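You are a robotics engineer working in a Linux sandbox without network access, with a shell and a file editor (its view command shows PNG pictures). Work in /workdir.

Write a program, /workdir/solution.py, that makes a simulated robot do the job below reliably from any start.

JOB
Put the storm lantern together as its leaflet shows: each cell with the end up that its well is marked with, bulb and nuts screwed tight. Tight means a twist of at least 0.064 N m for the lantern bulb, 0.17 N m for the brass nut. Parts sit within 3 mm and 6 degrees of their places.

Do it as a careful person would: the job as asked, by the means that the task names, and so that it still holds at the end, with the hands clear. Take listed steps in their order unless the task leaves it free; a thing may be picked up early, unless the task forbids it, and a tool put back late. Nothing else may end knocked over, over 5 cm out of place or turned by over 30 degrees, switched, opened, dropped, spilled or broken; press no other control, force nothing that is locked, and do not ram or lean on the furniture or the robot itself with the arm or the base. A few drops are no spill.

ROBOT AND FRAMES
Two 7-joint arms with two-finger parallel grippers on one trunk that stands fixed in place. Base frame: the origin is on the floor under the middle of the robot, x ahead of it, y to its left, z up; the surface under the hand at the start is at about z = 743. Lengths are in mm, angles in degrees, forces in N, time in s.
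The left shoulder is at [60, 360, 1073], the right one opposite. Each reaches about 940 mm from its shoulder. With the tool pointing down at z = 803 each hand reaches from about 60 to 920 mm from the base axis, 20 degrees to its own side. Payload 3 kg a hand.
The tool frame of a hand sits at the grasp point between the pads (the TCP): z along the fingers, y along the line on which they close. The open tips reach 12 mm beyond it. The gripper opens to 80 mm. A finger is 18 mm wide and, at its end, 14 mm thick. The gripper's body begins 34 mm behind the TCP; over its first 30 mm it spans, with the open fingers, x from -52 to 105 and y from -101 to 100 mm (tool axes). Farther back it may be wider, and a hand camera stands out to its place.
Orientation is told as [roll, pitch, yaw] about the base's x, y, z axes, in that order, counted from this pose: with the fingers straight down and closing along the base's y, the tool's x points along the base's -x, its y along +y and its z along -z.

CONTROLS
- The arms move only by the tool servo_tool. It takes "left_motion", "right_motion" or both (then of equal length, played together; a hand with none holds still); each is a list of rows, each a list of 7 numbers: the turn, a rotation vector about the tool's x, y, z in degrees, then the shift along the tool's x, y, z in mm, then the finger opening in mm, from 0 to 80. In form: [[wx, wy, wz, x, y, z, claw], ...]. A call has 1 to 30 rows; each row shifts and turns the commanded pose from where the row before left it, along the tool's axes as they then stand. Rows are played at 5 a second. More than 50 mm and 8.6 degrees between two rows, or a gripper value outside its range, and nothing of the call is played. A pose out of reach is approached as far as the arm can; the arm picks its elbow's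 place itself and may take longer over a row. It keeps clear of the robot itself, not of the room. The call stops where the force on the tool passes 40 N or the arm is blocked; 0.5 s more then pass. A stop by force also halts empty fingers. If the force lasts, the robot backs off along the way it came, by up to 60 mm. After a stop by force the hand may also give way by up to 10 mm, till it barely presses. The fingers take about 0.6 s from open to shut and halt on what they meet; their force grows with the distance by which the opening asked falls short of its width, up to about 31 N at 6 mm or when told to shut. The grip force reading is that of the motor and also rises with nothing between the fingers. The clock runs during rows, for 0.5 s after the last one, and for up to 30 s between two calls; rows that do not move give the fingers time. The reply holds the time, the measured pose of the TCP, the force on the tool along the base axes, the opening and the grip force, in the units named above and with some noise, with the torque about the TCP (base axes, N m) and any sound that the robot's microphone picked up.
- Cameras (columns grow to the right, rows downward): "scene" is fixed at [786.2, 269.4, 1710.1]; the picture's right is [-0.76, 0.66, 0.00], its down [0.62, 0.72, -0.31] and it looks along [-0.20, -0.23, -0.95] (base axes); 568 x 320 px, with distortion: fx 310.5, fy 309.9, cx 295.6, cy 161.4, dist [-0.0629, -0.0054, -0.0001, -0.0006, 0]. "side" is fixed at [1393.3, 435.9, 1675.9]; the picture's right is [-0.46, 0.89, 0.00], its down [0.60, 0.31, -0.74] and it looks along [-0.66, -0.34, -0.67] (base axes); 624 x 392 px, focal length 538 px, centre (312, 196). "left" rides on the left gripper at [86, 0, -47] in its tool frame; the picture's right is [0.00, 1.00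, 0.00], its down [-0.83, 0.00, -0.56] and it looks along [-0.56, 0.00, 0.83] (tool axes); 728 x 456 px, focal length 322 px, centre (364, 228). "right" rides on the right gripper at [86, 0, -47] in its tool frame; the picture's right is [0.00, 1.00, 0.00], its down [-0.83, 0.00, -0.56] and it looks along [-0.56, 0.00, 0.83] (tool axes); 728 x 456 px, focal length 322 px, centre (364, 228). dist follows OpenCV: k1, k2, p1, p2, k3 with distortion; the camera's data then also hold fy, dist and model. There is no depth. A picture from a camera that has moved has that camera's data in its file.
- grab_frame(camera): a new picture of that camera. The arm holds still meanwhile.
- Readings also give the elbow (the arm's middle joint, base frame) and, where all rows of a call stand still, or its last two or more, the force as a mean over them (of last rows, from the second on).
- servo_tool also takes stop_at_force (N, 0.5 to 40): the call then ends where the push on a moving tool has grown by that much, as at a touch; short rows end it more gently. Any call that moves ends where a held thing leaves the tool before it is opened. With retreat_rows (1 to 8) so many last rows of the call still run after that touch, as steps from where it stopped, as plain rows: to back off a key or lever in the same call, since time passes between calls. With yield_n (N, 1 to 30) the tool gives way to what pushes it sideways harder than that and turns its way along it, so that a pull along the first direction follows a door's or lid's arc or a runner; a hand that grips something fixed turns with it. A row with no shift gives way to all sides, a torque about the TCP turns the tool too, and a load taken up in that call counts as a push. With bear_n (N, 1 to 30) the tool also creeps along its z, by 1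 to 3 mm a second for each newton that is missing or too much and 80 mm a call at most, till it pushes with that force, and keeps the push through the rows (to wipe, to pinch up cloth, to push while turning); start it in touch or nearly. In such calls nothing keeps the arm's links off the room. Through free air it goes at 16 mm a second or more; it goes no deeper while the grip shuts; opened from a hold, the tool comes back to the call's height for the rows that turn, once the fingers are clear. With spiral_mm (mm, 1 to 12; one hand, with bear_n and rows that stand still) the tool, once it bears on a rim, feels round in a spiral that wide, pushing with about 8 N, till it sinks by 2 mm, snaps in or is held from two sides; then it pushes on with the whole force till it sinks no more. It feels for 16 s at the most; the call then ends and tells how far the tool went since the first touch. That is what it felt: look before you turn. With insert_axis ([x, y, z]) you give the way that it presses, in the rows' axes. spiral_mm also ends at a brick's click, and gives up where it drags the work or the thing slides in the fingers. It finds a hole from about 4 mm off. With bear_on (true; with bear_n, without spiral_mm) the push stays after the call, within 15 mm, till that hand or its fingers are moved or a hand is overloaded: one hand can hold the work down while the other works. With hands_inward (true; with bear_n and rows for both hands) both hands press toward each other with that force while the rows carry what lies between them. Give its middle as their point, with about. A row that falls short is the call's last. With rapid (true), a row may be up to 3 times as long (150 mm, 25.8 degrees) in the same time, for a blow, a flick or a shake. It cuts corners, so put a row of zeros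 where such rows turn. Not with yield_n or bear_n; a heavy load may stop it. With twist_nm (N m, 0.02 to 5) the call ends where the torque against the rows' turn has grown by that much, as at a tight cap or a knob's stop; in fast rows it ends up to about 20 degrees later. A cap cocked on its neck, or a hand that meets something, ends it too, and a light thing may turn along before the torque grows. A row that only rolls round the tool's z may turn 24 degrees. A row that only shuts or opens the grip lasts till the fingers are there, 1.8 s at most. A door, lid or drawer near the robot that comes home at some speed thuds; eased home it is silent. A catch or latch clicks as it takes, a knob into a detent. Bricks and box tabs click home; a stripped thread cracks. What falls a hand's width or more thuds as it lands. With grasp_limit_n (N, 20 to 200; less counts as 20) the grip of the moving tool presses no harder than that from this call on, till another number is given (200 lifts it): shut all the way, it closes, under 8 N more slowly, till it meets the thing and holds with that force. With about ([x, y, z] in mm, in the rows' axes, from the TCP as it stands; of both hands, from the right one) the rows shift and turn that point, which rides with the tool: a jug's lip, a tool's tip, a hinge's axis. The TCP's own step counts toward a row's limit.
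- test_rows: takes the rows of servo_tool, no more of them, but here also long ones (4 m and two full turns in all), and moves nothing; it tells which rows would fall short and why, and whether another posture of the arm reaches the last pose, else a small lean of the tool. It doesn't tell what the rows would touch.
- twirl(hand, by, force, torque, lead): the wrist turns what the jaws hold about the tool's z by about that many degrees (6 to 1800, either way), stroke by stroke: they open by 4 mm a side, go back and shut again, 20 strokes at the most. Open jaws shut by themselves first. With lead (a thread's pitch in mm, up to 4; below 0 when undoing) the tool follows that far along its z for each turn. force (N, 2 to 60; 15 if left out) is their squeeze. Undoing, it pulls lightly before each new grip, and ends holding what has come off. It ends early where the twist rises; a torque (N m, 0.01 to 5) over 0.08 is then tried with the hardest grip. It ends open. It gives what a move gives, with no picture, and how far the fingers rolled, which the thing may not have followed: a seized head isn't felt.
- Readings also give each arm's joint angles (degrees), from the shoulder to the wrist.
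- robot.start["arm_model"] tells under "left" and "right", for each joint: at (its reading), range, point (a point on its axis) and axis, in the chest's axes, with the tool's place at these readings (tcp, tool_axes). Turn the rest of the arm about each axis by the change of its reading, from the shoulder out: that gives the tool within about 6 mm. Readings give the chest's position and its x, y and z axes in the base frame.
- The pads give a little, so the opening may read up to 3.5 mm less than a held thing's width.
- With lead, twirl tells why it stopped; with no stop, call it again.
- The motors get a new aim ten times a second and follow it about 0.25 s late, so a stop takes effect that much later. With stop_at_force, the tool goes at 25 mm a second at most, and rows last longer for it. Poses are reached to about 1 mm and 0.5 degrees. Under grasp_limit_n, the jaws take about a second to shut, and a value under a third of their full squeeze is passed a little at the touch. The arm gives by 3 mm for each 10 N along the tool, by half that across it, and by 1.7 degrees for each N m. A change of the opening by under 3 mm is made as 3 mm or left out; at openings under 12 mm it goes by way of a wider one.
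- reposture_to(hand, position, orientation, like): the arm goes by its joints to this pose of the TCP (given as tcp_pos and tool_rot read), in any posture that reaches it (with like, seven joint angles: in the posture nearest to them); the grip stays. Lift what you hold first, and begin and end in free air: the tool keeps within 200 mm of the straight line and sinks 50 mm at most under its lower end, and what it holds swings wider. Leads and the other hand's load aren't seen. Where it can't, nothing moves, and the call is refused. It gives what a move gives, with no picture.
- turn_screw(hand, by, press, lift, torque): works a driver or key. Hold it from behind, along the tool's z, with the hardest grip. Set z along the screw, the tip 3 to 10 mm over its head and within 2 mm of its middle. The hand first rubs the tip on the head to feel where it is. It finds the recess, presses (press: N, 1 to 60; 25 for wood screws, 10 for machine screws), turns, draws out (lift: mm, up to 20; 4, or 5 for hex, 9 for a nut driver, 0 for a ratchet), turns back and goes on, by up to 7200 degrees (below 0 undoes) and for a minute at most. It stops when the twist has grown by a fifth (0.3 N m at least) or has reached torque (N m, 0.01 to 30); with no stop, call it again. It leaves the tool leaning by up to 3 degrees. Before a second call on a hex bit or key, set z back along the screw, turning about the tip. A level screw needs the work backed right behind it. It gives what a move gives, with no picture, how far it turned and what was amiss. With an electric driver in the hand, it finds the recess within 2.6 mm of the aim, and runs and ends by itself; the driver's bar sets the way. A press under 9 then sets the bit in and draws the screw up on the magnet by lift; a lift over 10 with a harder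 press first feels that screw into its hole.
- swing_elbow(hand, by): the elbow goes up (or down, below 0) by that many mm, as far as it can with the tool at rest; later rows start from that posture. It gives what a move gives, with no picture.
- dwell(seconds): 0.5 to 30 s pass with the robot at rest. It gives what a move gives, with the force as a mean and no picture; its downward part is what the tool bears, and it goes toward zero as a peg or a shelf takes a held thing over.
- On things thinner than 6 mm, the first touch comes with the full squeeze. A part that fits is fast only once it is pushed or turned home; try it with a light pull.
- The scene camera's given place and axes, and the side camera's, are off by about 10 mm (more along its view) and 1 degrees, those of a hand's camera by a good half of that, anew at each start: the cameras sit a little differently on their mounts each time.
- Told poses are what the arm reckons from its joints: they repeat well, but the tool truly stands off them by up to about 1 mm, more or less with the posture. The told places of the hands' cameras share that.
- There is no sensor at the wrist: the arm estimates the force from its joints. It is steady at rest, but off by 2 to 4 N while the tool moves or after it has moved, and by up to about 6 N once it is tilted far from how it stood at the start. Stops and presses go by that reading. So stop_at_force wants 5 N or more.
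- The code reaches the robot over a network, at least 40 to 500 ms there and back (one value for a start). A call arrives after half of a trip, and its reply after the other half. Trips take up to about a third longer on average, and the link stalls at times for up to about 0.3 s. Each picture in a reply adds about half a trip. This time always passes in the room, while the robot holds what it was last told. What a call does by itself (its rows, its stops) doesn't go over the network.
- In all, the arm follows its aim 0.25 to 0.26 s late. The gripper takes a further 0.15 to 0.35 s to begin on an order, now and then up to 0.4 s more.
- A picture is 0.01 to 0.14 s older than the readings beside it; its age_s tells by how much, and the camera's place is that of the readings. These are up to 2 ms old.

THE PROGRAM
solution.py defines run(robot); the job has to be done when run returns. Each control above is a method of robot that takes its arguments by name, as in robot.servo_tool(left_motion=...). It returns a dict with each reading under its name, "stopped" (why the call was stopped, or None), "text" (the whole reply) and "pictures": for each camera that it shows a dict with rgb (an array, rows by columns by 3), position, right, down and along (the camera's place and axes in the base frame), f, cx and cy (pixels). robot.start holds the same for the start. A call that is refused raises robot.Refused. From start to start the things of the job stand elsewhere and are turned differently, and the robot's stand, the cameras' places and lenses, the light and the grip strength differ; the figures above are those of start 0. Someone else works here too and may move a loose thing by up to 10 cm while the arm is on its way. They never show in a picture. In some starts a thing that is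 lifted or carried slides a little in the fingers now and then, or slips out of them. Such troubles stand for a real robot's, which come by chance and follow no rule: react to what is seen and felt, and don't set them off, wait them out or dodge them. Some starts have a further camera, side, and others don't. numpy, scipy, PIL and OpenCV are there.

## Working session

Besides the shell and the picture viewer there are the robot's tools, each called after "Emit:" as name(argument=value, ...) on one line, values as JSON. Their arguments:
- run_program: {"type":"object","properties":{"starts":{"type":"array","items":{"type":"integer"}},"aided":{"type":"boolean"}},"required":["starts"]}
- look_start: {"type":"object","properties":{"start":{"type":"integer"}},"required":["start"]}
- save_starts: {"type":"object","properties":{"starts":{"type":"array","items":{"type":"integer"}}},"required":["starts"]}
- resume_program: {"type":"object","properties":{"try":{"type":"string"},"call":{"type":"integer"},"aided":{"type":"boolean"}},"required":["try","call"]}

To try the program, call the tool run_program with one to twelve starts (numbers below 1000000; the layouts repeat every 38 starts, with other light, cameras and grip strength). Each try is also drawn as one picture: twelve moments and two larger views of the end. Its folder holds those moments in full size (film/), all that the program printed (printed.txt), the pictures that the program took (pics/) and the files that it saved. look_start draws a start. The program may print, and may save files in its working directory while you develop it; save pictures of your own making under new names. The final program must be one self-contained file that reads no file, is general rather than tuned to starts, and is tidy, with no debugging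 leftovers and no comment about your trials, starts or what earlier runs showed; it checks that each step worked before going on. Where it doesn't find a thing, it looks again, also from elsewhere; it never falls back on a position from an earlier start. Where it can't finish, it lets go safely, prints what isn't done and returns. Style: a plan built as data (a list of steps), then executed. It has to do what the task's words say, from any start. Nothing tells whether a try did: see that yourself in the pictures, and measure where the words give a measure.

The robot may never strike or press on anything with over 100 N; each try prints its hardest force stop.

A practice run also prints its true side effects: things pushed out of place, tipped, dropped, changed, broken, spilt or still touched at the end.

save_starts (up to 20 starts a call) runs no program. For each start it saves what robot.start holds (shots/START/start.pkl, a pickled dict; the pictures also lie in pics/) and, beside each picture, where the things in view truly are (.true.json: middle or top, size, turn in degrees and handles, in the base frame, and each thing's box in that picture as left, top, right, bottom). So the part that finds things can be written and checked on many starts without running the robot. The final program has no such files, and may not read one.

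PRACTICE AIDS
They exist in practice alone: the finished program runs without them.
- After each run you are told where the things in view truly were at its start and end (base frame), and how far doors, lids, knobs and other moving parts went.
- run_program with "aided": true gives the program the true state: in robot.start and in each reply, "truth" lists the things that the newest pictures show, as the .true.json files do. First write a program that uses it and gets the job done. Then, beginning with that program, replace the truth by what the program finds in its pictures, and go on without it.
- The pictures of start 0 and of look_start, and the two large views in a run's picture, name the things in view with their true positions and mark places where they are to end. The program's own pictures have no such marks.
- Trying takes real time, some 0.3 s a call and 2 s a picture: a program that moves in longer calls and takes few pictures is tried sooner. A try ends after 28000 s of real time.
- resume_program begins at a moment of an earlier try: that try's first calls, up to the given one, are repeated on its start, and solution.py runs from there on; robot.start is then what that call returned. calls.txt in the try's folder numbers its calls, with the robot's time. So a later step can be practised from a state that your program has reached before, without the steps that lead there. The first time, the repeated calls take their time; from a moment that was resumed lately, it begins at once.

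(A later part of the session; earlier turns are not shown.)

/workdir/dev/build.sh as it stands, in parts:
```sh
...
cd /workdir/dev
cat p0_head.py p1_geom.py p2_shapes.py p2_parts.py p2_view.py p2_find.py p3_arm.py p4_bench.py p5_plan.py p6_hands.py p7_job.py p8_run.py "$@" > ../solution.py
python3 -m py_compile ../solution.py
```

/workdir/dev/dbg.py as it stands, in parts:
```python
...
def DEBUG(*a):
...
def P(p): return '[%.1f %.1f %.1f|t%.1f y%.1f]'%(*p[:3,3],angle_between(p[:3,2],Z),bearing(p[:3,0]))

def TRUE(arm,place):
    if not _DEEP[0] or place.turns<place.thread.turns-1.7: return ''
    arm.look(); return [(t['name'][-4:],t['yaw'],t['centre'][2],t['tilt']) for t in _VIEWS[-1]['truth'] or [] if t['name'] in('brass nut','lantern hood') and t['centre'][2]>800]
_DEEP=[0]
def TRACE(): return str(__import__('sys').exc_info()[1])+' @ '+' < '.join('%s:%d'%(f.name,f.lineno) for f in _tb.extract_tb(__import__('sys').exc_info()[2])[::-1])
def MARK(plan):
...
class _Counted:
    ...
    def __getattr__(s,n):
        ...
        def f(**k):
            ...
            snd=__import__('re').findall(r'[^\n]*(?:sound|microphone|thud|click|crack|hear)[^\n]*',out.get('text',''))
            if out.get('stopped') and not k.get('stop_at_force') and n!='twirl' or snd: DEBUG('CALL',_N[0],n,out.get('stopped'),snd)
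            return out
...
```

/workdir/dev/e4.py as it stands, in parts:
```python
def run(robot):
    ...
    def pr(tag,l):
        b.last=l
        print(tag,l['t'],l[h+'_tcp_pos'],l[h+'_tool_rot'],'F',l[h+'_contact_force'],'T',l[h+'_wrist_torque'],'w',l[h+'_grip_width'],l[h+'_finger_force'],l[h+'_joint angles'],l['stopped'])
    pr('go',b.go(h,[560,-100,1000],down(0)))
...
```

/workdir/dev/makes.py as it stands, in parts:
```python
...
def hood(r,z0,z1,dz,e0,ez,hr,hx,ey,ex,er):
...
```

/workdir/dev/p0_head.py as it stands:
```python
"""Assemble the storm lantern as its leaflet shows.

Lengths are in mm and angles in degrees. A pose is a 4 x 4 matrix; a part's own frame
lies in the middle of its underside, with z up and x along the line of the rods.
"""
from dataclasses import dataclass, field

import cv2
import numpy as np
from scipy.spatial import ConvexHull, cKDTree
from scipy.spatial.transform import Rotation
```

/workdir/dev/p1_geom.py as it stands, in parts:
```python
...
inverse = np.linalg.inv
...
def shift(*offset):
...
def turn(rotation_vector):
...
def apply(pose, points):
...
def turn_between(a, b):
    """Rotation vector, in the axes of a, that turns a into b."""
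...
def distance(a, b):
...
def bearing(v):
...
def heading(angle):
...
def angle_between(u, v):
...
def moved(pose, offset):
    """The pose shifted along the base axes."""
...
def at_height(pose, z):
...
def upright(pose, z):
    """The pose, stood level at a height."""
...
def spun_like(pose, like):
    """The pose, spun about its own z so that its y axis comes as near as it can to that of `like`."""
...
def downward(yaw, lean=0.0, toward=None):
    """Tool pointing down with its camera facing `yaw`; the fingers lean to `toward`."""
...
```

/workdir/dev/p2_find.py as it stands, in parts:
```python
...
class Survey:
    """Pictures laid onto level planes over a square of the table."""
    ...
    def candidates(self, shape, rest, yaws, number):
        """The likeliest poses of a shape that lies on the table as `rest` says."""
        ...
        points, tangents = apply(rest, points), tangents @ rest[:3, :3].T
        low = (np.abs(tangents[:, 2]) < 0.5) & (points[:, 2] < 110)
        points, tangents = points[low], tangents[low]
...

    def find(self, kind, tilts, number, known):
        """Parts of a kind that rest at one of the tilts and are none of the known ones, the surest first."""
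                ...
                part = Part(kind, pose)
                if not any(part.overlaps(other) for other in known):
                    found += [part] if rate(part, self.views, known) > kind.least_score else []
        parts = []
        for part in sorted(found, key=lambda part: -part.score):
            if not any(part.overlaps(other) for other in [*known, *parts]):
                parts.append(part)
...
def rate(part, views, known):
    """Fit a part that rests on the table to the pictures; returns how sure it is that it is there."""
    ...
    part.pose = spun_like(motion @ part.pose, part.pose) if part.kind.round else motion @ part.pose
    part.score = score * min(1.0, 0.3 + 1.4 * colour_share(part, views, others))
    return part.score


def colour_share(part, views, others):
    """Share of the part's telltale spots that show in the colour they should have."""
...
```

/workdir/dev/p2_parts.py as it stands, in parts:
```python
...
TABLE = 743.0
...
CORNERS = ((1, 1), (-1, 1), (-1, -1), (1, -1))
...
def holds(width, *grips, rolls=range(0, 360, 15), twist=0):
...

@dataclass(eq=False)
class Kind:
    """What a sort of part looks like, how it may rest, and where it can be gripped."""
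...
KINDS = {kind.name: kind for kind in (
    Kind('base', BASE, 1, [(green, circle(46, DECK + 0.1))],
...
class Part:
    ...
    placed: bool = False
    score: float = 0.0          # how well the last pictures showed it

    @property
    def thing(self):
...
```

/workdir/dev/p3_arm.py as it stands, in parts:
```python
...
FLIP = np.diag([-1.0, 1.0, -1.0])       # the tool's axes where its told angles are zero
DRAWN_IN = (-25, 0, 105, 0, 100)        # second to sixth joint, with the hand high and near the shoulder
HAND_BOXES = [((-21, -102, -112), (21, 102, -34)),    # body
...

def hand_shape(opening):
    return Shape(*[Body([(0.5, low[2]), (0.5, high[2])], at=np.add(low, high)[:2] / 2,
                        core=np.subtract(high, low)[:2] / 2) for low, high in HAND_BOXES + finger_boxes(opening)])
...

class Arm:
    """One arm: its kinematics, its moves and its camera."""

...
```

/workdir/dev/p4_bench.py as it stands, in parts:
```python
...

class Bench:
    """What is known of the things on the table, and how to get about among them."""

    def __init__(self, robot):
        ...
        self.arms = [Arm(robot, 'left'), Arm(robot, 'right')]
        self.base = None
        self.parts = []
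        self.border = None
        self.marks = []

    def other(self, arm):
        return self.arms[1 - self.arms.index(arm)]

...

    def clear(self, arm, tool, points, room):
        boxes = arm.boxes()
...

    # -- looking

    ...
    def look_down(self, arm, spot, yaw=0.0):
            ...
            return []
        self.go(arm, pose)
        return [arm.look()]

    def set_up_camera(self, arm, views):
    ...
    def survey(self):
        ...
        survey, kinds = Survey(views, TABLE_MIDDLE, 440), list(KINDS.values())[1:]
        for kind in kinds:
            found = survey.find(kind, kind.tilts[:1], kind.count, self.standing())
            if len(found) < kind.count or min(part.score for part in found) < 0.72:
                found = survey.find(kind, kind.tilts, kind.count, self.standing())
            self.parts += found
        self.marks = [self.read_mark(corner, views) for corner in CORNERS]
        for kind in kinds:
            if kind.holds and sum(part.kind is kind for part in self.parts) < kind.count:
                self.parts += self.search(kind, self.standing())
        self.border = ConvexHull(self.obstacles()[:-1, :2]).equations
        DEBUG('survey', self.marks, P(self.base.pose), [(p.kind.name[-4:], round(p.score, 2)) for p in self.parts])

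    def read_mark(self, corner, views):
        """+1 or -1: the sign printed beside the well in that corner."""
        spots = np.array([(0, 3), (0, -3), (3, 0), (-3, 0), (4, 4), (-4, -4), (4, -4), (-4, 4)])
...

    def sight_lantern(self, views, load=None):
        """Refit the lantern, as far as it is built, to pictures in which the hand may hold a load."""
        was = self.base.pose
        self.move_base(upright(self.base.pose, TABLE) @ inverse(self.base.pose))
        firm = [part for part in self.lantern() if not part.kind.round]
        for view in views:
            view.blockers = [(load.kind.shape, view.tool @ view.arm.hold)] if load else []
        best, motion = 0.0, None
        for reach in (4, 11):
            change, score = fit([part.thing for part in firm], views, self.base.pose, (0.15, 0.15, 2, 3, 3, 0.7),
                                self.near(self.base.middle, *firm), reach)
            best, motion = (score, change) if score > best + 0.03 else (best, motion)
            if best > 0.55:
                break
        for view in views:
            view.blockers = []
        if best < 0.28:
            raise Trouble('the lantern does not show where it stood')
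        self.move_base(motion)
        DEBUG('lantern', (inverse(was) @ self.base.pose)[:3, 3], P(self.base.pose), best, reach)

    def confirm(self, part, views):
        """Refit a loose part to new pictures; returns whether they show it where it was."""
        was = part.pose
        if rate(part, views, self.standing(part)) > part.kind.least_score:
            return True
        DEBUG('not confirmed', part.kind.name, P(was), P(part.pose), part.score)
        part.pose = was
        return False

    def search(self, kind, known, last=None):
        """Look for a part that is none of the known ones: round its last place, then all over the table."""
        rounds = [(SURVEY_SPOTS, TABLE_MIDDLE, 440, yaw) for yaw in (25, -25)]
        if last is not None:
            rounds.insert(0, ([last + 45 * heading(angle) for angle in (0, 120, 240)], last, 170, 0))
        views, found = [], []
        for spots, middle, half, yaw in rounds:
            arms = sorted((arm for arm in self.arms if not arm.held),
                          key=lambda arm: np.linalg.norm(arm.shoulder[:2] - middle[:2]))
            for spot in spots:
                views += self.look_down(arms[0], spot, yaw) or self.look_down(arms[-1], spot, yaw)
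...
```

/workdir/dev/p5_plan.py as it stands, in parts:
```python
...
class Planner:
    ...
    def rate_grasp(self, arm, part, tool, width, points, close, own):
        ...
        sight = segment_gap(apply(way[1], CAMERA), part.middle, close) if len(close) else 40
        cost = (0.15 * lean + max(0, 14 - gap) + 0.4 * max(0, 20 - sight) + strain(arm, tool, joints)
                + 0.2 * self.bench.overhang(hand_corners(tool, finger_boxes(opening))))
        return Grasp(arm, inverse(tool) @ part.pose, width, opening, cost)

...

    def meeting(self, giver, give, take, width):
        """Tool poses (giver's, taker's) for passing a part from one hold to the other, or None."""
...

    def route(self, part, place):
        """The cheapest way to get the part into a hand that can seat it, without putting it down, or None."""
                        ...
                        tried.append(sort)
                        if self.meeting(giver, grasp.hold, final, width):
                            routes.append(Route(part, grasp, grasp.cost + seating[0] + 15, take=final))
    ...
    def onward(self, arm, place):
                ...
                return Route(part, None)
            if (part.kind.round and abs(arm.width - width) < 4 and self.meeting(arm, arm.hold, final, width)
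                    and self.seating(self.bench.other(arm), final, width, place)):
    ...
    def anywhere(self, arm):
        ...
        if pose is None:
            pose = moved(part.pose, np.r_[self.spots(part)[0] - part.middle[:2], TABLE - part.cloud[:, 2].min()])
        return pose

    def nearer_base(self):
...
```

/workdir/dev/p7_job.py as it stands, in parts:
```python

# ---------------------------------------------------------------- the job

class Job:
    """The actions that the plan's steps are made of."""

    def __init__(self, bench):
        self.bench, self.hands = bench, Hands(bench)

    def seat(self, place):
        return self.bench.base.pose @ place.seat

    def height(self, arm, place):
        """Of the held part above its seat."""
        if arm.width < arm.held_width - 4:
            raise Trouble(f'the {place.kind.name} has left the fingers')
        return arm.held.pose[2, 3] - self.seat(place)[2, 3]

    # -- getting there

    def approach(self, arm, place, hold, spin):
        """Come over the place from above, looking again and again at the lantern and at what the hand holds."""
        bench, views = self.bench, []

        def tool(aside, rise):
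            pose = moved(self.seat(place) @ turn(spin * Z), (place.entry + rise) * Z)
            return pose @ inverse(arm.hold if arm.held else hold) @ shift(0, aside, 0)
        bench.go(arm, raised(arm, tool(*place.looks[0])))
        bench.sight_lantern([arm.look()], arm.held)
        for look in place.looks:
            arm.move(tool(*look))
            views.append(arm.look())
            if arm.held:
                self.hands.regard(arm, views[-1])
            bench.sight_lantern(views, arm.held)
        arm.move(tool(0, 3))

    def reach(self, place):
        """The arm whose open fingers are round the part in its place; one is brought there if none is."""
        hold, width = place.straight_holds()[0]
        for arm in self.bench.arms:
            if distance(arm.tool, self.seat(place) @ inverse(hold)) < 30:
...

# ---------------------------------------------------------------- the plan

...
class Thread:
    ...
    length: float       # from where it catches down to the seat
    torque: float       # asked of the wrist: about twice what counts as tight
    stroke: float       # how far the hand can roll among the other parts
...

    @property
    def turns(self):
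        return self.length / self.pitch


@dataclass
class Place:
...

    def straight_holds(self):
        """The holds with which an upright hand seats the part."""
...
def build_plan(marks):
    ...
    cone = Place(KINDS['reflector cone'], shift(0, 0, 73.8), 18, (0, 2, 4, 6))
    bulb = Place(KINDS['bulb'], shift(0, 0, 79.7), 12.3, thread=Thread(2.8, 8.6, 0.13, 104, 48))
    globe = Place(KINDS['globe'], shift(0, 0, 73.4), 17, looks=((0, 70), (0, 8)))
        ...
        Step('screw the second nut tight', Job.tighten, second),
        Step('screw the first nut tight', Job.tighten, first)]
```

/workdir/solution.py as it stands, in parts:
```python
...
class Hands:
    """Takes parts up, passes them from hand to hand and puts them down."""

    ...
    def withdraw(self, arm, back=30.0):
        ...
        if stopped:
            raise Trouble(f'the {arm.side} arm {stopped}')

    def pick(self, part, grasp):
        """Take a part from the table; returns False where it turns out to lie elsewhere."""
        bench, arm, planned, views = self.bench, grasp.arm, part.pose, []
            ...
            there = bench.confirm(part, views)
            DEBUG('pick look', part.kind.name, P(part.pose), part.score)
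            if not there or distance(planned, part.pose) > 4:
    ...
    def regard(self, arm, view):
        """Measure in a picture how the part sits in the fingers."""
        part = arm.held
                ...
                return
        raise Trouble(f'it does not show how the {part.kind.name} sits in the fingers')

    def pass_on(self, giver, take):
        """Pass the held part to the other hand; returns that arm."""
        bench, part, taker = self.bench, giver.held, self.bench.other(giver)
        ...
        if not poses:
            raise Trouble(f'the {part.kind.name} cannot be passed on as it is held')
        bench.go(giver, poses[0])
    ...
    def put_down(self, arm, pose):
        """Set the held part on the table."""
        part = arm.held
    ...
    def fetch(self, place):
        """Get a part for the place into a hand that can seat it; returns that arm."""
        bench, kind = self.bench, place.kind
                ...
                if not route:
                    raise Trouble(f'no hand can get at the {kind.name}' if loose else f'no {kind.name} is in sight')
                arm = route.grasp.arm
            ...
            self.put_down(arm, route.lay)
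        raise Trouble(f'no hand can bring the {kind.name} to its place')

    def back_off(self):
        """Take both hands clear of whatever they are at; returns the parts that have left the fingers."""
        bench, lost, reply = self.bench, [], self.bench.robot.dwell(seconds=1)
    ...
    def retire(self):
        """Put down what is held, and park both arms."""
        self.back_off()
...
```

```bash
cd /workdir/dev; sed -i 's/DRAWN_IN = (-25, 0, 105, 0, 100)  /DRAWN_IN = (-35, 0, 118, 0, 97)   /' p3_arm.py; python3 - <<'E'
s=open('p3_arm.py').read()
s=s.replace('''def hand_shape(opening):
''','''@lru_cache
def hand_shape(opening):
''')
open('p3_arm.py','w').write(s)
s=open('p0_head.py').read()
s=s.replace('from dataclasses import dataclass, field\n','from dataclasses import dataclass\nfrom functools import lru_cache\nfrom itertools import product\n')
open('p0_head.py','w').write(s)

s=open('p2_parts.py').read()
s=s.replace('''    score: float = 0.0          # how well the last pictures showed it
''','''    score: float = 0.0          # how well the last pictures showed it
    sights: int = 0             # how many pictures those were
''')
open('p2_parts.py','w').write(s)

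s=open('p2_find.py').read()
s=s.replace("low = (np.abs(tangents[:, 2]) < 0.5) & (points[:, 2] < 110)","low = (np.abs(tangents[:, 2]) < 0.5) & (points[:, 2] < points[:, 2].min() + 110)")
s=s.replace('''                if not any(part.overlaps(other) for other in known):
                    found += [part] if rate(part, self.views, known) > kind.least_score else []
        parts = []
        for part in sorted(found, key=lambda part: -part.score):
''','''                if not any(part.overlaps(other) for other in known) and rate(part, self.views, known) > kind.least_score:
                    belief = (1 if part.sights > 1 else 0.75) * (1 if tilt == kind.tilts[0] else 0.9)
                    found.append((belief * part.score, part))
        parts = []
        for _, part in sorted(found, key=lambda pair: -pair[0]):
''')
s=s.replace('''    part.score = score * min(1.0, 0.3 + 1.4 * colour_share(part, views, others))
''','''    part.score = score * min(1.0, 0.3 + 1.4 * colour_share(part, views, others))
    part.sights = len(views)
''')
open('p2_find.py','w').write(s)

s=open('p4_bench.py').read()
a=s.index('    def clear(self'); b=s.index('    # -- looking')
s=s[:a]+'''    def gap(self, arm, joints, points):
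        """Room that the arm has in a posture, from the table and from the points."""
        tool, boxes = arm.forward(joints)[0], arm.boxes()
        return min(hand_corners(tool, boxes)[:, 2].min() - TABLE, hand_gap(tool, boxes, points), arm.link_gap(joints, points))

    def raised(self, arm, tool):
        """The pose, lifted as far as the arm can to bring the hand and its load above the rods and the unknown."""
        corners = hand_corners(tool, arm.boxes())
        need = max(HIGH - corners[:, 2].min(), self.overhang(corners))
        lifts = [moved(tool, lift * Z) for lift in np.arange(need, 0, -15)]
        return next((pose for pose in lifts if arm.posture(pose) is not None), tool)

    def rise(self, arm):
        top = self.raised(arm, arm.aim)
        stopped = distance(top, arm.aim) > 3 and arm.follow([top])
        if stopped:
            raise Trouble(f'the {arm.side} arm {stopped}')

    def crossing(self, arm, start, end):
        """Postures that lead from start to end, with the hand drawn in as far as it takes to clear everything."""
        other = self.other(arm)
        points = np.concatenate([self.obstacles()[::2], apply(other.tool, hand_shape(OPEN).cloud[::9])])

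        def overhang(joints):
            return self.overhang(hand_corners(arm.forward(joints)[0], arm.boxes()))
        room = min(18, self.gap(arm, start, points), self.gap(arm, end, points)) - 2
        depth = max(overhang(start), overhang(end)) + 5
        for share in (0, 0.2, 0.4, 0.7, 1):
            way = [start, arm.drawn_in(start, share), arm.drawn_in(end, share), end]
            legs = [np.linspace(a, b, int(np.linalg.norm((b - a) / (2, 2, 3, 2, 4, 4, 8))) + 2) for a, b in zip(way, way[1:])]
            if (all(self.gap(arm, joints, points) >= room and overhang(joints) <= depth for leg in legs for joints in leg)
                    and all(sag([arm.forward(joints)[0] for joints in leg]) < 35 for leg in legs)):
                return way
        raise Trouble(f'no clear way for the {arm.side} arm')

    def travel(self, arm, goal):
        """Go up, across by the joints, and slowly down to the goal."""
        above = self.raised(arm, goal)
        end = arm.posture(above)
        if end is None:
            raise Trouble(f'the {arm.side} arm cannot reach its goal')
        self.rise(arm)
        arm.swing(self.crossing(arm, arm.joints, end), above)
        DEBUG('went', arm.side, arm.joints.round().astype(int).tolist(), P(arm.tool), distance(arm.tool, above))
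        if above is not goal:
            arm.creep(goal)

    def rest_pose(self, arm):
        return shift(370, np.sign(arm.shoulder[1]) * 400, 1230) @ downward(0)

    def parked(self, arm):
        return distance(arm.tool, self.rest_pose(arm)) < 10

    def park(self, arm):
        if not self.parked(arm):
            self.travel(arm, self.rest_pose(arm))

    def go(self, arm, goal):
        """Travel with the other arm out of the way."""
        self.park(self.other(arm))
        self.travel(arm, goal)

    def go_over(self, arm, goal):
        self.go(arm, self.raised(arm, goal))

'''+s[b:]
s=s.replace('''class Bench:
''','''def sag(poses):
    """How far a way dips under the lower of its ends."""
    return min(poses[0][2, 3], poses[-1][2, 3]) - min(pose[2, 3] for pose in poses)


class Bench:
''')
s=s.replace('''        self.marks = []

    def other''','''        self.marks = []
        self.bumps = []         # tool poses at which a hand met something unforeseen

    def other''')
s=s.replace('''        self.go(arm, pose)
        return [arm.look()]
''','''        self.go_over(arm, pose)
        return [arm.look()]

    def look_round(self, middle, spots, yaw):
        """Wide pictures of the spots, taken by the nearer of the free hands where it can."""
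        arms = sorted((arm for arm in self.arms if not arm.held), key=lambda arm: np.linalg.norm(arm.shoulder[:2] - middle[:2]))
        spots = np.clip(np.array(spots)[:, :2], np.min(SURVEY_SPOTS, axis=0), np.add(np.max(SURVEY_SPOTS, axis=0), 60))
        return [view for spot in spots for view in self.look_down(arms[0], spot, yaw) or self.look_down(arms[-1], spot, yaw)]
''')
s=s.replace('''                    self.go(arm, pose)
                    views.append(arm.look())''','''                    self.go_over(arm, pose)
                    views.append(arm.look())''')
a=s.index('        for kind in kinds:\n            found'); b=s.index('    def read_mark')
s=s[:a]+'''        for kind in kinds:
            self.parts += survey.find(kind, kind.tilts[:1], kind.count, self.standing())
        DEBUG('survey', P(self.base.pose), [(p.kind.name[-4:], round(p.score, 2), p.sights) for p in self.parts])
        self.marks = [self.read_mark(corner, views) for corner in CORNERS]
        for part in [part for part in self.parts if part.sights < 2 or part.score < part.kind.least_score + 0.12]:
            if not self.verify(part, self.standing(part), views):
                self.parts.remove(part)
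        for kind in kinds:
            while kind.holds and sum(part.kind is kind for part in self.parts) < kind.count:
                self.parts.append(self.search(kind, views=views))
        self.border = ConvexHull(self.obstacles()[:-1, :2]).equations
        DEBUG('survey', self.marks, [(p.kind.name[-4:], P(p.pose)) for p in self.parts])

'''+s[b:]
a=s.index('    def sight_lantern')
s=s[:a]+'''    def sight_lantern(self, views, load=None):
        """Refit the lantern, as far as it is built, to pictures in which the hand may hold a load."""
        was = self.base.pose
        self.move_base(upright(self.base.pose, TABLE) @ inverse(self.base.pose))
        firm = [part for part in self.lantern() if not part.kind.round]
        for view in views:
            view.blockers = [(load.kind.shape, view.tool @ view.arm.hold)] if load else []
        best, motion = 0.0, None
        for reach in (4, 11):
            change, score = fit([part.thing for part in firm], views, self.base.pose, (0.15, 0.15, 2, 3, 3, 0.7),
                                self.near(self.base.middle, *firm), reach)
            best, motion = (score, change) if score > best + 0.03 else (best, motion)
            if best > 0.55:
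                break
        for view in views:
            view.blockers = []
        self.lantern_lost = best < 0.33
        if self.lantern_lost:
            DEBUG('lantern lost', best)
            raise Trouble('the lantern does not show where it stood')
        self.move_base(motion)
        DEBUG('lantern', (inverse(was) @ self.base.pose)[:3, 3], P(self.base.pose), best, reach)

    def seek_lantern(self):
        """Find the lantern anew by its topmost firm part."""
        middle, firm = self.base.middle, [part for part in self.lantern() if not part.kind.round]
        top = max(firm, key=lambda part: part.pose[2, 3])
        views = self.look_round(middle, ring(middle), 0)
        views = [view for view in views if view.arm is views[0].arm]
        yaws, fits = bearing(top.pose[:3, 0]) + np.arange(-84, 85, 6), []
        for pose in Survey(views, middle, 200).candidates(top.kind.shape, shift(0, 0, top.pose[2, 3] - TABLE), yaws, 3):
            for spin in (0, 90, -90):
                guess = pose @ turn(spin * Z) @ inverse(top.pose)
                change, score = fit([(part.kind.shape, guess @ part.pose) for part in firm], views,
                                    guess @ self.base.pose, (0.15, 0.15, 5, 5, 5, 1), reach=8)
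                fits += [(score, change @ guess)] if guess[0, 0] > 0 else []
        score, motion = max(fits, key=lambda pair: pair[0], default=(0, None))
        DEBUG('seek lantern', score, motion is not None and P(motion @ self.base.pose))
        if score < 0.45:
            raise Trouble('the lantern is not in sight')
        self.move_base(motion)
        self.lantern_lost = False

    def confirm(self, part, views):
        """Refit a loose part to new pictures; returns whether they, and the newest of them, show it where it was."""
        was, known = part.pose, self.standing(part)
        if all(rate(part, some, known) > part.kind.least_score for some in [views[-1:], views][:len(views)]):
            return True
        DEBUG('not confirmed', part.kind.name, P(was), P(part.pose), part.score)
        part.pose = was
        return False

    def verify(self, part, known, views):
        """Take new pictures of a part's place, which are added to the views; returns whether it shows in them."""
        closer = self.look_round(part.middle, ring(part.middle)[1:], 15)
        views += closer
        there = bool(closer) and rate(part, closer, known) > part.kind.least_score
        DEBUG('verify', part.kind.name, P(part.pose), part.score, part.sights)
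        return there

    def search(self, kind, last=None, views=()):
        """Find a part that is none of the known ones: round its last place, then all over the table."""
        rounds = [(np.array(TABLE_MIDDLE), SURVEY_SPOTS, 440, yaw) for yaw in (25, -25)]
        if last is not None:
            rounds.insert(0, (last, ring(last), 230, 0))
        views, known = list(views), self.standing()
        for middle, spots, half, yaw in rounds:
            views += self.look_round(middle, spots, yaw)
            for part in Survey(views, middle, half).find(kind, kind.tilts, 2, known):
                DEBUG('search', kind.name, half, P(part.pose), part.score, part.sights)
                if self.verify(part, known, views):
                    return part
        raise Trouble(f'the {kind.name} is not in sight')

    def seek(self, part, views=()):
        """Find a part that is not where it was; it is forgotten if that fails."""
        self.parts.remove(part)
        self.parts.append(self.search(part.kind, part.middle, views))
'''
s=s.replace('''def sag(poses):''','''def ring(middle):
    return [middle + 45 * heading(angle) for angle in (0, 120, 240)]


def sag(poses):''')
s=s.replace('''        self.base = None
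        self.parts = []
''','''        self.base = None
        self.lantern_lost = False
        self.parts = []
''')
open('p4_bench.py','w').write(s)

s=open('p5_plan.py').read()
s=s.replace('''        cost = (0.15 * lean + max(0, 14 - gap) + 0.4 * max(0, 20 - sight) + strain(arm, tool, joints)
                + 0.2 * self.bench.overhang(hand_corners(tool, finger_boxes(opening))))
''','''        bumps = sum(distance(tool, bump) < 130 and np.linalg.norm(turn_between(tool, bump)) < 28 for bump in self.bench.bumps)
        cost = (0.15 * lean + max(0, 14 - gap) + 0.4 * max(0, 20 - sight) + strain(arm, tool, joints) + 25 * bumps
                + 0.2 * self.bench.overhang(hand_corners(tool, finger_boxes(opening))))
''')
a=s.index('    def meeting(self'); b=s.index('    def route(self')
s=s[:a]+'''    def pairings(self, giver, give, take, width):
        """Tool poses (giver's, taker's) that pass a part from one hold to the other above the origin; best first."""
        taker, boxes, options, pairs = self.bench.other(giver), finger_boxes(width + 16), [], []
        hand = hand_shape(round(width) + 16).cloud
        for spin in range(0, 360, 90):
            between = spun_like(take, np.eye(4)) @ turn(spin * Z) @ inverse(spun_like(give, np.eye(4)))
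            room = min(hand_gap(pose, boxes, hand) for pose in (between, inverse(between)))
            for swing, lean, roll in product((90, 65), (45, 62, 76, 90), range(0, 360, 30)) if room > 1 else ():
                pose = turn(-np.sign(taker.shoulder[1]) * swing * Z) @ turn((180 - lean) * Y) @ turn(roll * Z)
                pair = pose @ between, pose
                depth = -min(hand_corners(tool, boxes)[:, 2].min() for tool in pair)
                slant = max(angle_between(tool[:3, 2], -Z) for tool in pair)
                options.append((0.1 * (depth + slant) + 0.5 * max(0, 8 - room) + 4 * abs(between[1, 1]), pair))
        for cost, pair in sorted(options, key=lambda option: option[0])[:60]:
            tools = [moved(tool, (520, 0, TABLE + 170)) for tool in pair]
            postures = [arm.posture(tool) for arm, tool in zip((giver, taker), tools)]
            if all(joints is not None for joints in postures):
                pairs.append((cost + sum(map(strain, (giver, taker), tools, postures)), pair))
        return [pair for _, pair in sorted(pairs, key=lambda option: option[0])]

    def meeting(self, giver, take):
        """Tool poses (giver's, taker's) for passing the held part on, low over a free piece of the table; or None."""
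        bench, arms = self.bench, (giver, self.bench.other(giver))
        points, boxes = bench.obstacles()[::2], finger_boxes(giver.width + 16)
        pairs = self.pairings(giver, giver.hold, take, giver.width)[:4]

        def cost(spot):
            to_lantern, to_middle = (np.linalg.norm(spot[:2] - at[:2]) for at in (bench.base.middle, np.array((540, 20))))
            return spot[2] + 2 * max(0, 150 - to_lantern) + 0.3 * to_middle

        def clear(arm, tool):
            corners, joints = hand_corners(tool, boxes), arm.posture(tool)
            return (corners[:, 2].min() > TABLE + 25 and not bench.overhang(corners) and hand_gap(tool, boxes, points) > 22
                    and joints is not None and arm.joint_room(joints) > 8 and arm.link_gap(joints, points) > 20)
        spots = np.mgrid[420:700:45, -90:120:40, TABLE + 90:TABLE + 420:35].reshape(3, -1).T
        for spot, pair in product(sorted(spots, key=cost), pairs):
            if all(clear(arm, moved(tool, spot) @ shift(0, 0, -back)) for back in (0, 65, PASSING) for arm, tool in zip(arms, pair)):
                return [moved(tool, spot) for tool in pair]
        return None

'''+s[b:]
s=s.replace("if self.meeting(giver, grasp.hold, final, width):","if self.pairings(giver, grasp.hold, final, width):")
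s=s.replace("and self.meeting(arm, arm.hold, final, width)","and self.pairings(arm, arm.hold, final, width)")
s=s.replace('''            pose = moved(part.pose, np.r_[self.spots(part)[0] - part.middle[:2], TABLE - part.cloud[:, 2].min()])
        return pose
''','''            points, boxes = self.bench.obstacles(), arm.boxes()
            down = TABLE + 2 - hand_corners(arm.tool, boxes)[:, 2].min()
            steps = [np.r_[spot - part.middle[:2], down] for spot in self.spots(part)]
            pose = moved(part.pose, max(steps, key=lambda step: hand_gap(moved(arm.tool, step), boxes, points)))
        return pose
''')
s=s.replace('''@dataclass
class Grasp:''','''PASSING = 130.0                 # how far back a hand starts and ends when a part is passed on


@dataclass
class Grasp:''')
open('p5_plan.py','w').write(s)
E
cat > p6_hands.py <<'E'

# ---------------------------------------------------------------- handling parts

class Hands:
    """Takes parts up, passes them from hand to hand and puts them down."""

    def __init__(self, bench):
        self.bench, self.planner = bench, Planner(bench)

    def shut_on(self, arm, kind, width):
        arm.grip(0)
        found = arm.width
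        if not -5 < found - width < 3:
            arm.grip(width + 12)
            raise Trouble(f'the fingers shut to {found:.0f} mm where the {kind.name} should be')

    def close_on(self, arm, part, width):
        self.shut_on(arm, part.kind, width)
        DEBUG('closed', part.kind.name, arm.width, arm.reply[arm.side + '_finger_force'], arm.force)
        arm.held, arm.hold, arm.held_width = part, inverse(arm.tool) @ part.pose, arm.width

    def let_go(self, arm, room):
        arm.held = None
        arm.grip(arm.width + room)

    def withdraw(self, arm, back=30.0):
        stopped = arm.follow([arm.aim @ shift(0, 0, -back)], step=15)
        if stopped:
            raise Trouble(f'the {arm.side} arm {stopped}')
        self.bench.rise(arm)

    def pick(self, part, grasp):
        """Take a part from the table; returns False where it turns out to lie elsewhere."""
        bench, arm, planned, views = self.bench, grasp.arm, part.pose, []

        def tool(back):
            return part.pose @ inverse(grasp.hold) @ shift(0, 0, -back)

        def creep(*backs):
            try:
                arm.creep(*map(tool, backs))
            except Trouble:
                bench.bumps.append(tool(0))
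                raise
        arm.grip(grasp.opening)
        bench.go_over(arm, tool(LOOKOUT))
        for way in ((LOOKOUT, 40), (30, 0)):
            views.append(arm.look())
            there = bench.confirm(part, views)
            DEBUG('pick look', part.kind.name, P(part.pose), part.score)
            if not there or distance(planned, part.pose) > 4:
                self.withdraw(arm, 0)
                if not there:
                    bench.seek(part, views[-1:])
                return False
            creep(*way)
        self.close_on(arm, part, grasp.width)
        arm.move(moved(arm.aim, 45 * Z), step=15)
        self.regard(arm, arm.look())
        return True

    def regard(self, arm, view):
        """Measure in a picture how the part sits in the fingers."""
        part = arm.held
        for reach, slack in ((6, 1), (24, 3)):
            spread = slack * np.array([1.0, 3.0, 1.5, 2.0, 0.4, 1.0])
            motion, score = fit([(part.kind.shape, view.tool @ arm.hold)], [view], view.tool, spread, reach=reach)
            change = inverse(view.tool) @ motion @ view.tool
            DEBUG('regard', part.kind.name, change[:3, 3], turn_between(np.eye(4), change), score)
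            if score > part.kind.least_score:
                arm.hold = spun_like(change @ arm.hold, arm.hold) if part.kind.round else change @ arm.hold
                part.pose = arm.tool @ arm.hold
                return
        raise Trouble(f'it does not show how the {part.kind.name} sits in the fingers')

    def pass_on(self, giver, take):
        """Pass the held part to the other hand; returns that arm."""
        bench, part, taker = self.bench, giver.held, self.bench.other(giver)
        poses = self.planner.meeting(giver, take)
        if not poses:
            raise Trouble(f'the {part.kind.name} cannot be passed on as it is held')
        DEBUG('meeting', P(poses[0]), P(poses[1]))
        bench.go(giver, poses[0])
        self.regard(giver, giver.look())
        hold, seen, views = spun_like(take, inverse(poses[1]) @ part.pose), part.pose, []
        taker.grip(giver.width + 16)
        bench.travel(taker, seen @ inverse(hold) @ shift(0, 0, -PASSING))
        for back in (75, 30):
            taker.creep(seen @ inverse(hold) @ shift(0, 0, -back))
            views.append(taker.look())
            motion, score = fit([(part.kind.shape, seen)], views, taker.tool, (1, 1, 0, 2, 2, 2),
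                                [(hand_shape(round(giver.width)), giver.tool)], reach=8)
            DEBUG('pass', (inverse(taker.tool) @ motion @ taker.tool)[:3, :3] @ Z, (motion @ seen - seen)[:3, 3], score)
            seen = spun_like(motion @ seen, seen)
        if score < part.kind.least_score:
            raise Trouble(f'the {taker.side} hand does not see the {part.kind.name} in the other hand')
        taker.creep(seen @ inverse(hold))
        part.pose = seen
        self.close_on(taker, part, giver.width)
        self.let_go(giver, 16)
        giver.move(giver.aim @ shift(0, 0, -PASSING), step=20)
        self.regard(taker, taker.look())
        return taker

    def put_down(self, arm, pose):
        """Set the held part on the table."""
        part = arm.held

        def tool(rise):
            return moved(pose, rise * Z) @ inverse(arm.hold)
        self.bench.go(arm, tool(30))
        self.regard(arm, arm.look())
        arm.creep(tool(8))
        arm.follow([tool(-2)], step=1.5, stop_at_force=6)
        self.let_go(arm, 12)
        part.pose = pose
        self.withdraw(arm)

    def fetch(self, place):
        """Get a part for the place into a hand that can seat it; returns that arm."""
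        bench, kind = self.bench, place.kind
        for _ in range(7):
            arm = next((arm for arm in bench.arms if arm.held), None)
            if arm:
                route = self.planner.onward(arm, place)
            else:
                if all(part.placed for part in bench.parts if part.kind is kind):
                    bench.parts.append(bench.search(kind))
                route = self.planner.next_route([part for part in bench.parts if part.kind is kind and not part.placed], place)
                if not route:
                    raise Trouble(f'no hand can get at the {kind.name}')
                arm = route.grasp.arm
                DEBUG('route', route.part.kind.name, arm.side, P(route.part.pose), route.cost, route.grasp.width, route.take is not None, route.lay is not None)
                if not self.pick(route.part, route.grasp):
                    continue
            if route.lay is None:
                return arm if route.take is None else self.pass_on(arm, route.take)
            self.put_down(arm, route.lay)
        raise Trouble(f'no hand can bring the {kind.name} to its place')

    def back_off(self):
        """Take both hands clear of whatever they are at; returns the parts that have left the fingers."""
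        bench, lost, reply = self.bench, [], self.bench.robot.dwell(seconds=1)
        for arm in bench.arms:
            arm.take(reply)
            arm.aim = arm.tool
            if arm.held and arm.width < arm.held_width - 4:
                lost.append(arm.held)
                arm.held = None
        for arm in sorted(bench.arms, key=lambda arm: bool(arm.held)):
            if distance(arm.tool, bench.other(arm).tool) < PASSING - 10:
                self.withdraw(arm, PASSING)
            elif not bench.parked(arm):
                self.withdraw(arm, 0 if arm.held else 30)
        return lost

    def retire(self):
        """Put down what is held, and park both arms."""
        self.back_off()
        for arm in self.bench.arms:
            if arm.held:
                self.put_down(arm, self.planner.anywhere(arm))
        for arm in self.bench.arms:
            self.bench.park(arm)
E
grep -h "lantern \[" /workdir/runs/024_*/log.txt | awk '{print $(NF-1)}' | sort -n | head -20 | tr '\n' ' '
```

```text
0.29 0.29 0.3 0.33 0.36 0.36 0.43 0.44 0.45 0.45 0.46 0.46 0.46 0.47 0.48 0.48 0.5 0.5 0.51 0.52 
```

```bash
cd /workdir/runs; grep "lantern \[" 024_*/log.txt | awk '$(NF-1)<0.5' | cut -c1-150; grep -h -B1 -A1 "STEP" 024_start3/log.txt | grep STEP
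```

```text
024_start0/log.txt:1417 #134 lantern [-0.31 -1.07  0.63] [563.1 -33.9 743.1|t0.1 y107.3] 0.48 11
024_start0/log.txt:1419 #135 lantern [-0.54  0.01  0.11] [563.2 -34.4 743.2|t0.1 y107.3] 0.47 11
024_start0/log.txt:1421 #136 lantern [-0.26  0.1  -0.07] [563.2 -34.7 743.2|t0.2 y107.2] 0.46 11
024_start0/log.txt:1431 #138 lantern [ 0.09 -0.2  -0.04] [563.4 -34.1 743.2|t0.1 y107.2] 0.48 11
024_start0/log.txt:1434 #139 lantern [-0.24  0.34 -0.26] [563.1 -34.4 742.9|t0.1 y107.2] 0.46 11
024_start0/log.txt:1442 #140 lantern [0.19 0.11 0.2 ] [562.9 -34.2 743.1|t0.1 y107.1] 0.45 11
024_start0/log.txt:1443 #141 lantern [ 0.05 -0.05  0.04] [563.0 -34.2 743.1|t0.1 y107.1] 0.45 11
024_start0/log.txt:1445 #142 lantern [-0.4 -0.  -0. ] [563.1 -34.6 743.1|t0.2 y107.1] 0.44 11
024_start2/log.txt:220 #34 lantern [ 5.63 -1.16 -0.14] [494.0 -60.7 742.9|t0.1 y162.3] 0.29 11
024_start2/log.txt:221 #35 lantern [ 0.5   0.53 -0.54] [493.3 -61.1 742.3|t0.1 y162.0] 0.3 11
024_start2/log.txt:223 #36 lantern [ 0.08  0.04 -0.09] [493.2 -61.1 742.2|t0.1 y162.0] 0.29 11
024_start2/log.txt:236 #37 lantern [1.58 3.31 0.18] [490.7 -63.7 742.4|t0.1 y159.4] 0.36 11
024_start2/log.txt:265 #41 lantern [ 0.18 -0.52  1.16] [490.7 -63.2 743.6|t0.1 y159.5] 0.43 11
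024_start2/log.txt:268 #42 lantern [ 0.5   0.53 -0.51] [490.1 -63.5 743.1|t0.1 y159.3] 0.36 11
024_start2/log.txt:270 #43 lantern [ 0.47  0.04 -0.17] [489.6 -63.4 742.9|t0.1 y159.3] 0.33 11
024_start2/log.txt:290 #44 lantern [ 1.57 -1.04 -0.87] [488.5 -61.9 742.0|t0.3 y157.6] 0.46 11
95 #19 STEP put in a cell with its plus end up k0 call 55
192 #31 STEP press that cell home k1 call 100
200 #32 STEP put in a cell with its plus end up k2 call 106
238 #38 STEP press that cell home k3 call 128
247 #39 STEP put in a cell with its minus end up k4 call 134
331 #49 STEP press that cell home k5 call 182
340 #50 STEP put in a cell with its minus end up k6 call 188
409 #60 STEP press that cell home k7 call 232
419 #61 STEP put on the battery lid k8 call 239
464 #69 STEP put on the reflector cone k9 call 268
500 #76 STEP set the bulb in its socket k10 call 291
569 #86 STEP screw the bulb tight k11 call 334
721 #95 STEP put on the globe k12 call 373
760 #102 STEP put on the hood k13 call 399
806 #110 STEP set the first nut on its rod k14 call 431
836 #116 STEP run the first nut down k15 call 450
1038 #120 STEP set the second nut on its rod k16 call 493
1078 #126 STEP screw the second nut tight k17 call 519
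```

```bash
cd /workdir/dev; python3 - <<'E'
s=open('p4_bench.py').read()
s=s.replace("self.lantern_lost = best < 0.33","self.lantern_lost = best < self.least_match")
s=s.replace('''        self.lantern_lost = False
        self.parts = []
''','''        self.lantern_lost = False
        self.least_match = 0.4  # share of the lantern's lines that a picture has to show
        self.parts = []
''')
s=s.replace('''        self.move_base(motion)
        self.lantern_lost = False
''','''        if distance(motion @ self.base.pose, self.base.pose) < 3:
            self.least_match = 0.28
        self.move_base(motion)
        self.lantern_lost = False
''')
open('p4_bench.py','w').write(s)

s=open('p7_job.py').read()
plan=s[s.index('# ---------------------------------------------------------------- the plan'):]
job='''

# ---------------------------------------------------------------- the job

PROBES = [np.zeros(3)] + [far * heading(angle + 33 * far) for far in (0.9, 1.8) for angle in range(0, 360, 60)]


class Job:
    """The actions that the plan's steps are made of."""

    def __init__(self, bench):
        self.bench, self.hands = bench, Hands(bench)

    def seat(self, place):
        return self.bench.base.pose @ place.seat

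    def height(self, arm, place):
        """Of the held part above its seat."""
        if arm.width < arm.held_width - 4:
            raise Trouble(f'the {place.kind.name} has left the fingers')
        return arm.held.pose[2, 3] - self.seat(place)[2, 3]

    # -- getting there

    def approach(self, arm, place, hold, spin):
        """Come over the place from above, looking again and again at the lantern and at what the hand holds."""
        bench, views = self.bench, []

        def tool(aside, rise):
            pose = moved(self.seat(place) @ turn(spin * Z), (place.entry + rise) * Z) @ inverse(arm.hold if arm.held else hold)
            options = [pose @ shift(0, share * aside, 0) for share in (1, 0.7, 0.4)]
            return next((option for option in options if arm.posture(moved(option, 15 * Z)) is not None), pose)
        bench.go_over(arm, tool(*place.looks[0]))
        bench.sight_lantern([arm.look()], arm.held)
        for aside, rise in place.looks:
            (arm.move if aside else arm.creep)(tool(aside, rise))
            views.append(arm.look())
            if arm.held:
                self.hands.regard(arm, views[-1])
            bench.sight_lantern(views, arm.held)
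        arm.creep(tool(0, 3))

    def hand_for(self, place):
        """(arm, hold, width, spin, height to let go at) for the hand that gets at the place most easily."""
        hold, width = place.straight_holds()[0]
        options = [(self.hands.planner.seating(arm, hold, width, place), arm) for arm in self.bench.arms if not arm.held]
        seating, arm = min(options, key=lambda option: option[0] or (np.inf,))
        if not seating:
            raise Trouble(f'no hand can get at the {place.kind.name}')
        return arm, hold, width, *seating[1:]

    def reach(self, place):
        """The arm whose open fingers are round the part in its place; one is brought there if none is."""
        for arm in self.bench.arms:
            if distance(arm.tool, self.seat(place) @ inverse(place.straight_holds()[0][0])) < 27:
                return arm
        arm, hold, width, spin, drop = self.hand_for(place)
        arm.grip(width + 9)
        self.approach(arm, place, hold, spin)
        arm.creep(moved(arm.aim, (drop - place.entry - 3) * Z))
        return arm

    def down_to(self, arm, place, rise, speed, force):
        """Feel the held part down to a height above its seat; returns the height that it gets to."""
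        stopped = arm.follow([moved(arm.aim, (rise - self.height(arm, place)) * Z)], step=speed, stop_at_force=force)
        DEBUG('down', rise, stopped and stopped[:30], self.height(arm, place), arm.force)
        return self.height(arm, place)

    def enter(self, place):
        """Fetch a part and feel it into its guide; returns the arm and the height to let go at."""
        arm = self.hands.fetch(place)
        seating = self.hands.planner.seating(arm, arm.hold, arm.width, place)
        if not seating:
            raise Trouble(f'the {place.kind.name} cannot be put in as it is held')
        _, spin, drop = seating
        self.approach(arm, place, arm.hold, spin)
        over = arm.aim
        for offset in PROBES:
            if offset.any():
                arm.move(at_height(arm.aim, over[2, 3]), moved(over, offset), step=3)
            if self.down_to(arm, place, place.entry - 7, 1.2, 6) < place.entry - 1.5:
                return arm, drop
        raise Trouble(f'the {place.kind.name} does not go in')

    def settle(self, part, place):
        place.part, part.pose, part.placed = part, self.seat(place), True

    def leave_in(self, arm, place):
        self.settle(arm.held, place)
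        self.hands.let_go(arm, 8)

    # -- checking

    def rise_in_picture(self, view, place):
        """How far the picture shows the part above its seat; None if it does not show it there."""
        bench, seat, fits = self.bench, self.seat(place), []
        others = [part.thing for part in bench.lantern() if part is not place.part]
        for rise in (0, 4, 8):
            pose = moved(seat, rise * Z)
            motion, score = fit([(place.kind.shape, pose)], [view], shift(pose[:3, 3]), (1, 1, 0.5, 0.3, 0.3, 3), others, 8)
            fits.append((score, (motion @ pose - seat)[2, 3]))
        score, rise = max(fits)
        DEBUG('inspect', place.kind.name, score, rise, colour_share(Part(place.kind, seat), [view], others))
        return rise if score > place.kind.least_score else None

    def inspect(self, arm, place):
        """Take the hand off and see that the part is in its seat, if need be from other sides."""
        self.hands.withdraw(arm)
        middle, rises = arm.aim, []
        for pose in (middle, middle @ shift(0, 60, 0), middle @ shift(0, -60, 0)):
            if arm.posture(pose) is not None or pose is middle:
                arm.move(pose)
                view = arm.look()
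                self.bench.sight_lantern([view])
                rises.append(self.rise_in_picture(view, place))
                if rises[-1] is not None and rises[-1] < 3.5 + place.unscrewed:
                    return
        if all(rise is None for rise in rises):
            raise Missing(f'the {place.kind.name} does not show in its seat')
        raise Trouble(f'the {place.kind.name} shows above its seat')

    def in_seat(self, place):
        """Whether a look from above shows a part in the place, or on its way down into it."""
        arm, hold, _, spin, _ = self.hand_for(place)
        self.bench.go_over(arm, moved(self.seat(place) @ turn(spin * Z), 35 * Z) @ inverse(hold))
        try:
            self.inspect(arm, place)
        except Missing:
            return False
        return True

    def recover(self, place=None):
        """Get clear after trouble, and find out where the lantern and any part that has got away are now."""
        bench = self.bench
        lost = self.hands.back_off()
        if bench.lantern_lost:
            bench.seek_lantern()
        if place and place.part and not self.in_seat(place):
            lost, place.part.placed, place.part, place.turns = [place.part], False, None, 0.0
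        for part in lost:
            over_seat = place and part.kind is place.kind and np.hypot(*(part.pose - self.seat(place))[:2, 3]) < 8
            if over_seat and self.in_seat(place):
                self.settle(part, place)
            else:
                bench.seek(part)

    # -- actions

    def put_in(self, place):
        if place.part:
            return
        arm, drop = self.enter(place)
        if self.height(arm, place) > drop + 6:
            self.down_to(arm, place, drop + 4, 4, 12)
        height = self.down_to(arm, place, drop or -6, 1.2, 26 if self.height(arm, place) > drop + 6 else 12)
        if height > drop + 3:
            raise Trouble(f'the {place.kind.name} sticks {height:.0f} mm above its seat')
        self.leave_in(arm, place)
        if place.kind is not KINDS['cell']:
            self.inspect(arm, place)

    def press_home(self, place):
        """Push a cell down with the shut fingers, which tells its height as well."""
        self.put_in(place)
        arm = self.reach(place)
        top = place.part.cloud[:, 2].max() + FINGER_REACH
        arm.move(at_height(arm.aim, top + 30))
        arm.grip(0)
        arm.follow([at_height(arm.aim, top + 3)], step=4, stop_at_force=8)
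        arm.follow([at_height(arm.aim, top - 8)], step=1.5, stop_at_force=22)
        rise = arm.tool[2, 3] - top
        DEBUG('press', rise, arm.force)
        if not -5 < rise < 3:
            raise Trouble(f'the cell is felt {rise:.0f} mm above its seat')
        self.inspect(arm, place)

    def start_thread(self, place):
        """Set a part on its thread: bear lightly on it and turn till it has slid down to where that begins."""
        if place.part:
            return
        arm, _ = self.enter(place)
        seat = self.seat(place)
        for _ in range(3):
            arm.follow([seat @ turn(-angle * Z) @ inverse(seat) @ arm.aim for angle in range(5, 40, 5)], swing=5, bear_n=5)
            height = self.height(arm, place)
            DEBUG('run on', height, arm.force, arm.reply['stopped'])
            if height < place.thread.length + 1.5:
                break
        if height > place.thread.length + 6:
            raise Trouble(f'the {place.kind.name} does not get down to its thread')
        self.leave_in(arm, place)

    def stroke(self, arm, place, most, gently):
        """Turn the part on by one stroke of the wrist; returns whether it hardly gave before the twist rose."""
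        thread, seat = place.thread, self.seat(place)
        across = seat @ downward(180 if seat[:3, 0] @ arm.tool[:3, 0] > 0 else 0)
        start = moved(across @ turn(-thread.stroke / 2 * Z), (place.unscrewed + thread.grip) * Z)
        arm.move(arm.aim @ turn(turn_between(arm.aim, start)[2] * Z), start)
        by = min(most, thread.stroke, 110 if gently else 360, arm.roll_room(arm.joints) - 8)
        width = place.straight_holds()[0][1]
        self.hands.shut_on(arm, place.kind, width)
        twist = thread.torque * (1.25 if not gently else 1 if place.turns < thread.turns + 0.4 else 0.75)
        stopped = arm.follow([start @ turn(by * Z)], swing=1.5 if gently else 8, twist_nm=twist)
        rolled = turn_between(start, arm.tool)[2]
        place.turns += rolled / 360
        DEBUG('stroke', by, rolled, twist, stopped and stopped[:60], place.turns, (inverse(seat) @ arm.tool)[:3, 3], arm.force, arm.width, TRUE(arm, place, gently))
        arm.grip(width + 8)
        if stopped and 'twist' not in stopped:
            raise Trouble(f'the {arm.side} arm {stopped}')
        return bool(stopped) and rolled < 15

    def screw(self, place, goal):
        """Turn the part down until it has made so many turns or is tight; returns the arm and whether it is tight."""
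        self.start_thread(place)
        arm, stalls = self.reach(place), 0
        while place.turns < goal - 0.03 and stalls < 2:
            gently = stalls > 0 or place.turns > place.thread.turns - 0.85
            most = 360 * ((goal if gently else place.thread.turns - 0.8) - place.turns)
            stalls = stalls + 1 if self.stroke(arm, place, most, gently) else 0
        if stalls == 2 and place.turns < place.thread.turns - 2:
            raise Trouble(f'the {place.kind.name} jams after {place.turns:.1f} turns')
        return arm, stalls == 2

    def run_down(self, place):
        """Screw a nut down till it all but touches: tightened alone, it would tip the hood."""
        arm, _ = self.screw(place, place.thread.turns - 0.8)
        self.inspect(arm, place)

    def tighten(self, place):
        arm, tight = self.screw(place, max(place.turns, place.thread.turns) + 2)
        if not tight:
            raise Trouble(f'the {place.kind.name} does not come tight')
        self.inspect(arm, place)


'''
plan=plan.replace("    torque: float       # asked of the wrist: about twice what counts as tight","    torque: float       # the twist at which turning stops: well over what counts as tight")
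plan=plan.replace('''    def straight_holds(self):''','''    @property
    def unscrewed(self):
        """How far a part on the thread still stands above its seat."""
        return max(0.0, self.thread.length - self.turns * self.thread.pitch) if self.thread else 0.0

    def straight_holds(self):''')
plan=plan.replace("Thread(2.8, 8.6, 0.13, 104, 48)","Thread(2.8, 8.6, 0.22, 104, 48)")
plan=plan.replace("""        Step('screw the first nut tight', Job.tighten, first)]""","""        Step('screw the first nut tight', Job.tighten, first),
        Step('check that the second nut is still tight', Job.tighten, second)]""")
open('p7_job.py','w').write(job+plan)

s=open('p3_arm.py').read()
s=s.replace('''class Arm:
''','''class Missing(Trouble):
    """A part does not show where it should."""


class Arm:
''')
open('p3_arm.py','w').write(s)

open('p8_run.py','w').write('''

def attempt(robot, title, action, recover):
    """Try an action up to five times, getting clear in between; returns whether it worked."""
    for number in range(5):
        try:
            if number:
                recover()
            action()
            return True
        except (Trouble, robot.Refused) as trouble:
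            print(f'Trouble as I {title}: {trouble}.')
            DEBUG('TROUBLE', TRACE())
    return False


def run(robot):
    bench = Bench(robot)
    job = Job(bench)
    if attempt(robot, 'look over the table', bench.survey, job.recover):
        plan = build_plan(bench.marks)
        for step in plan:
            DEBUG('STEP', step.title, MARK(plan))
            step.done = attempt(robot, step.title, partial(step.action, job, step.place), partial(job.recover, step.place))
            if not step.done:
                break
        left = [step.title for step in plan if not step.done]
    else:
        left = ['the whole job']
    attempt(robot, 'take the hands clear', job.hands.retire, job.hands.back_off)
    print('Not done: ' + '; '.join(left) + '.' if left else 'The lantern is put together.')
''')
s=open('p0_head.py').read().replace('import lru_cache','import lru_cache, partial'); open('p0_head.py','w').write(s)
s=open('dbg.py').read()
s=s.replace('''def TRUE(arm,place):
    if not _DEEP[0] or place.turns<place.thread.turns-1.7: return \'\'''','''def TRUE(arm,place,gently):
    if not _DEEP[0] or not gently: return \'\'''').replace("t['name'] in('brass nut','lantern hood') and t['centre'][2]>800","t['name'] in('brass nut','lantern bulb','lantern base') and t['centre'][2]>800")
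s=s.replace("if out.get('stopped') and not k.get('stop_at_force') and n!='twirl' or snd","if out.get('stopped') and not k.get('stop_at_force') and not k.get('twist_nm') or snd")
open('dbg.py','w').write(s)
E
grep -h "twist" /workdir/runs/02[5-8]*/printed.txt /workdir/runs/030*/calls.txt | head -5; grep -n "twist" /workdir/runs/030*/calls.txt | tail -2
```

```text
twirl 0.07 (0.0, True) -145.1 T-0.05 37.7 [-179, 36, -100]  the twist at the wrist rose to the torque asked for
twirl 0.12 (0.0, True) -145.1 T-0.07 37.7 [-179, 36, -99]  the twist at the wrist rose to the torque asked for
twirl 0.20 (2.0, True) -145.6 T-0.16 37.7 [-179, 37, -99]  the twist at the wrist rose to the torque asked for
```

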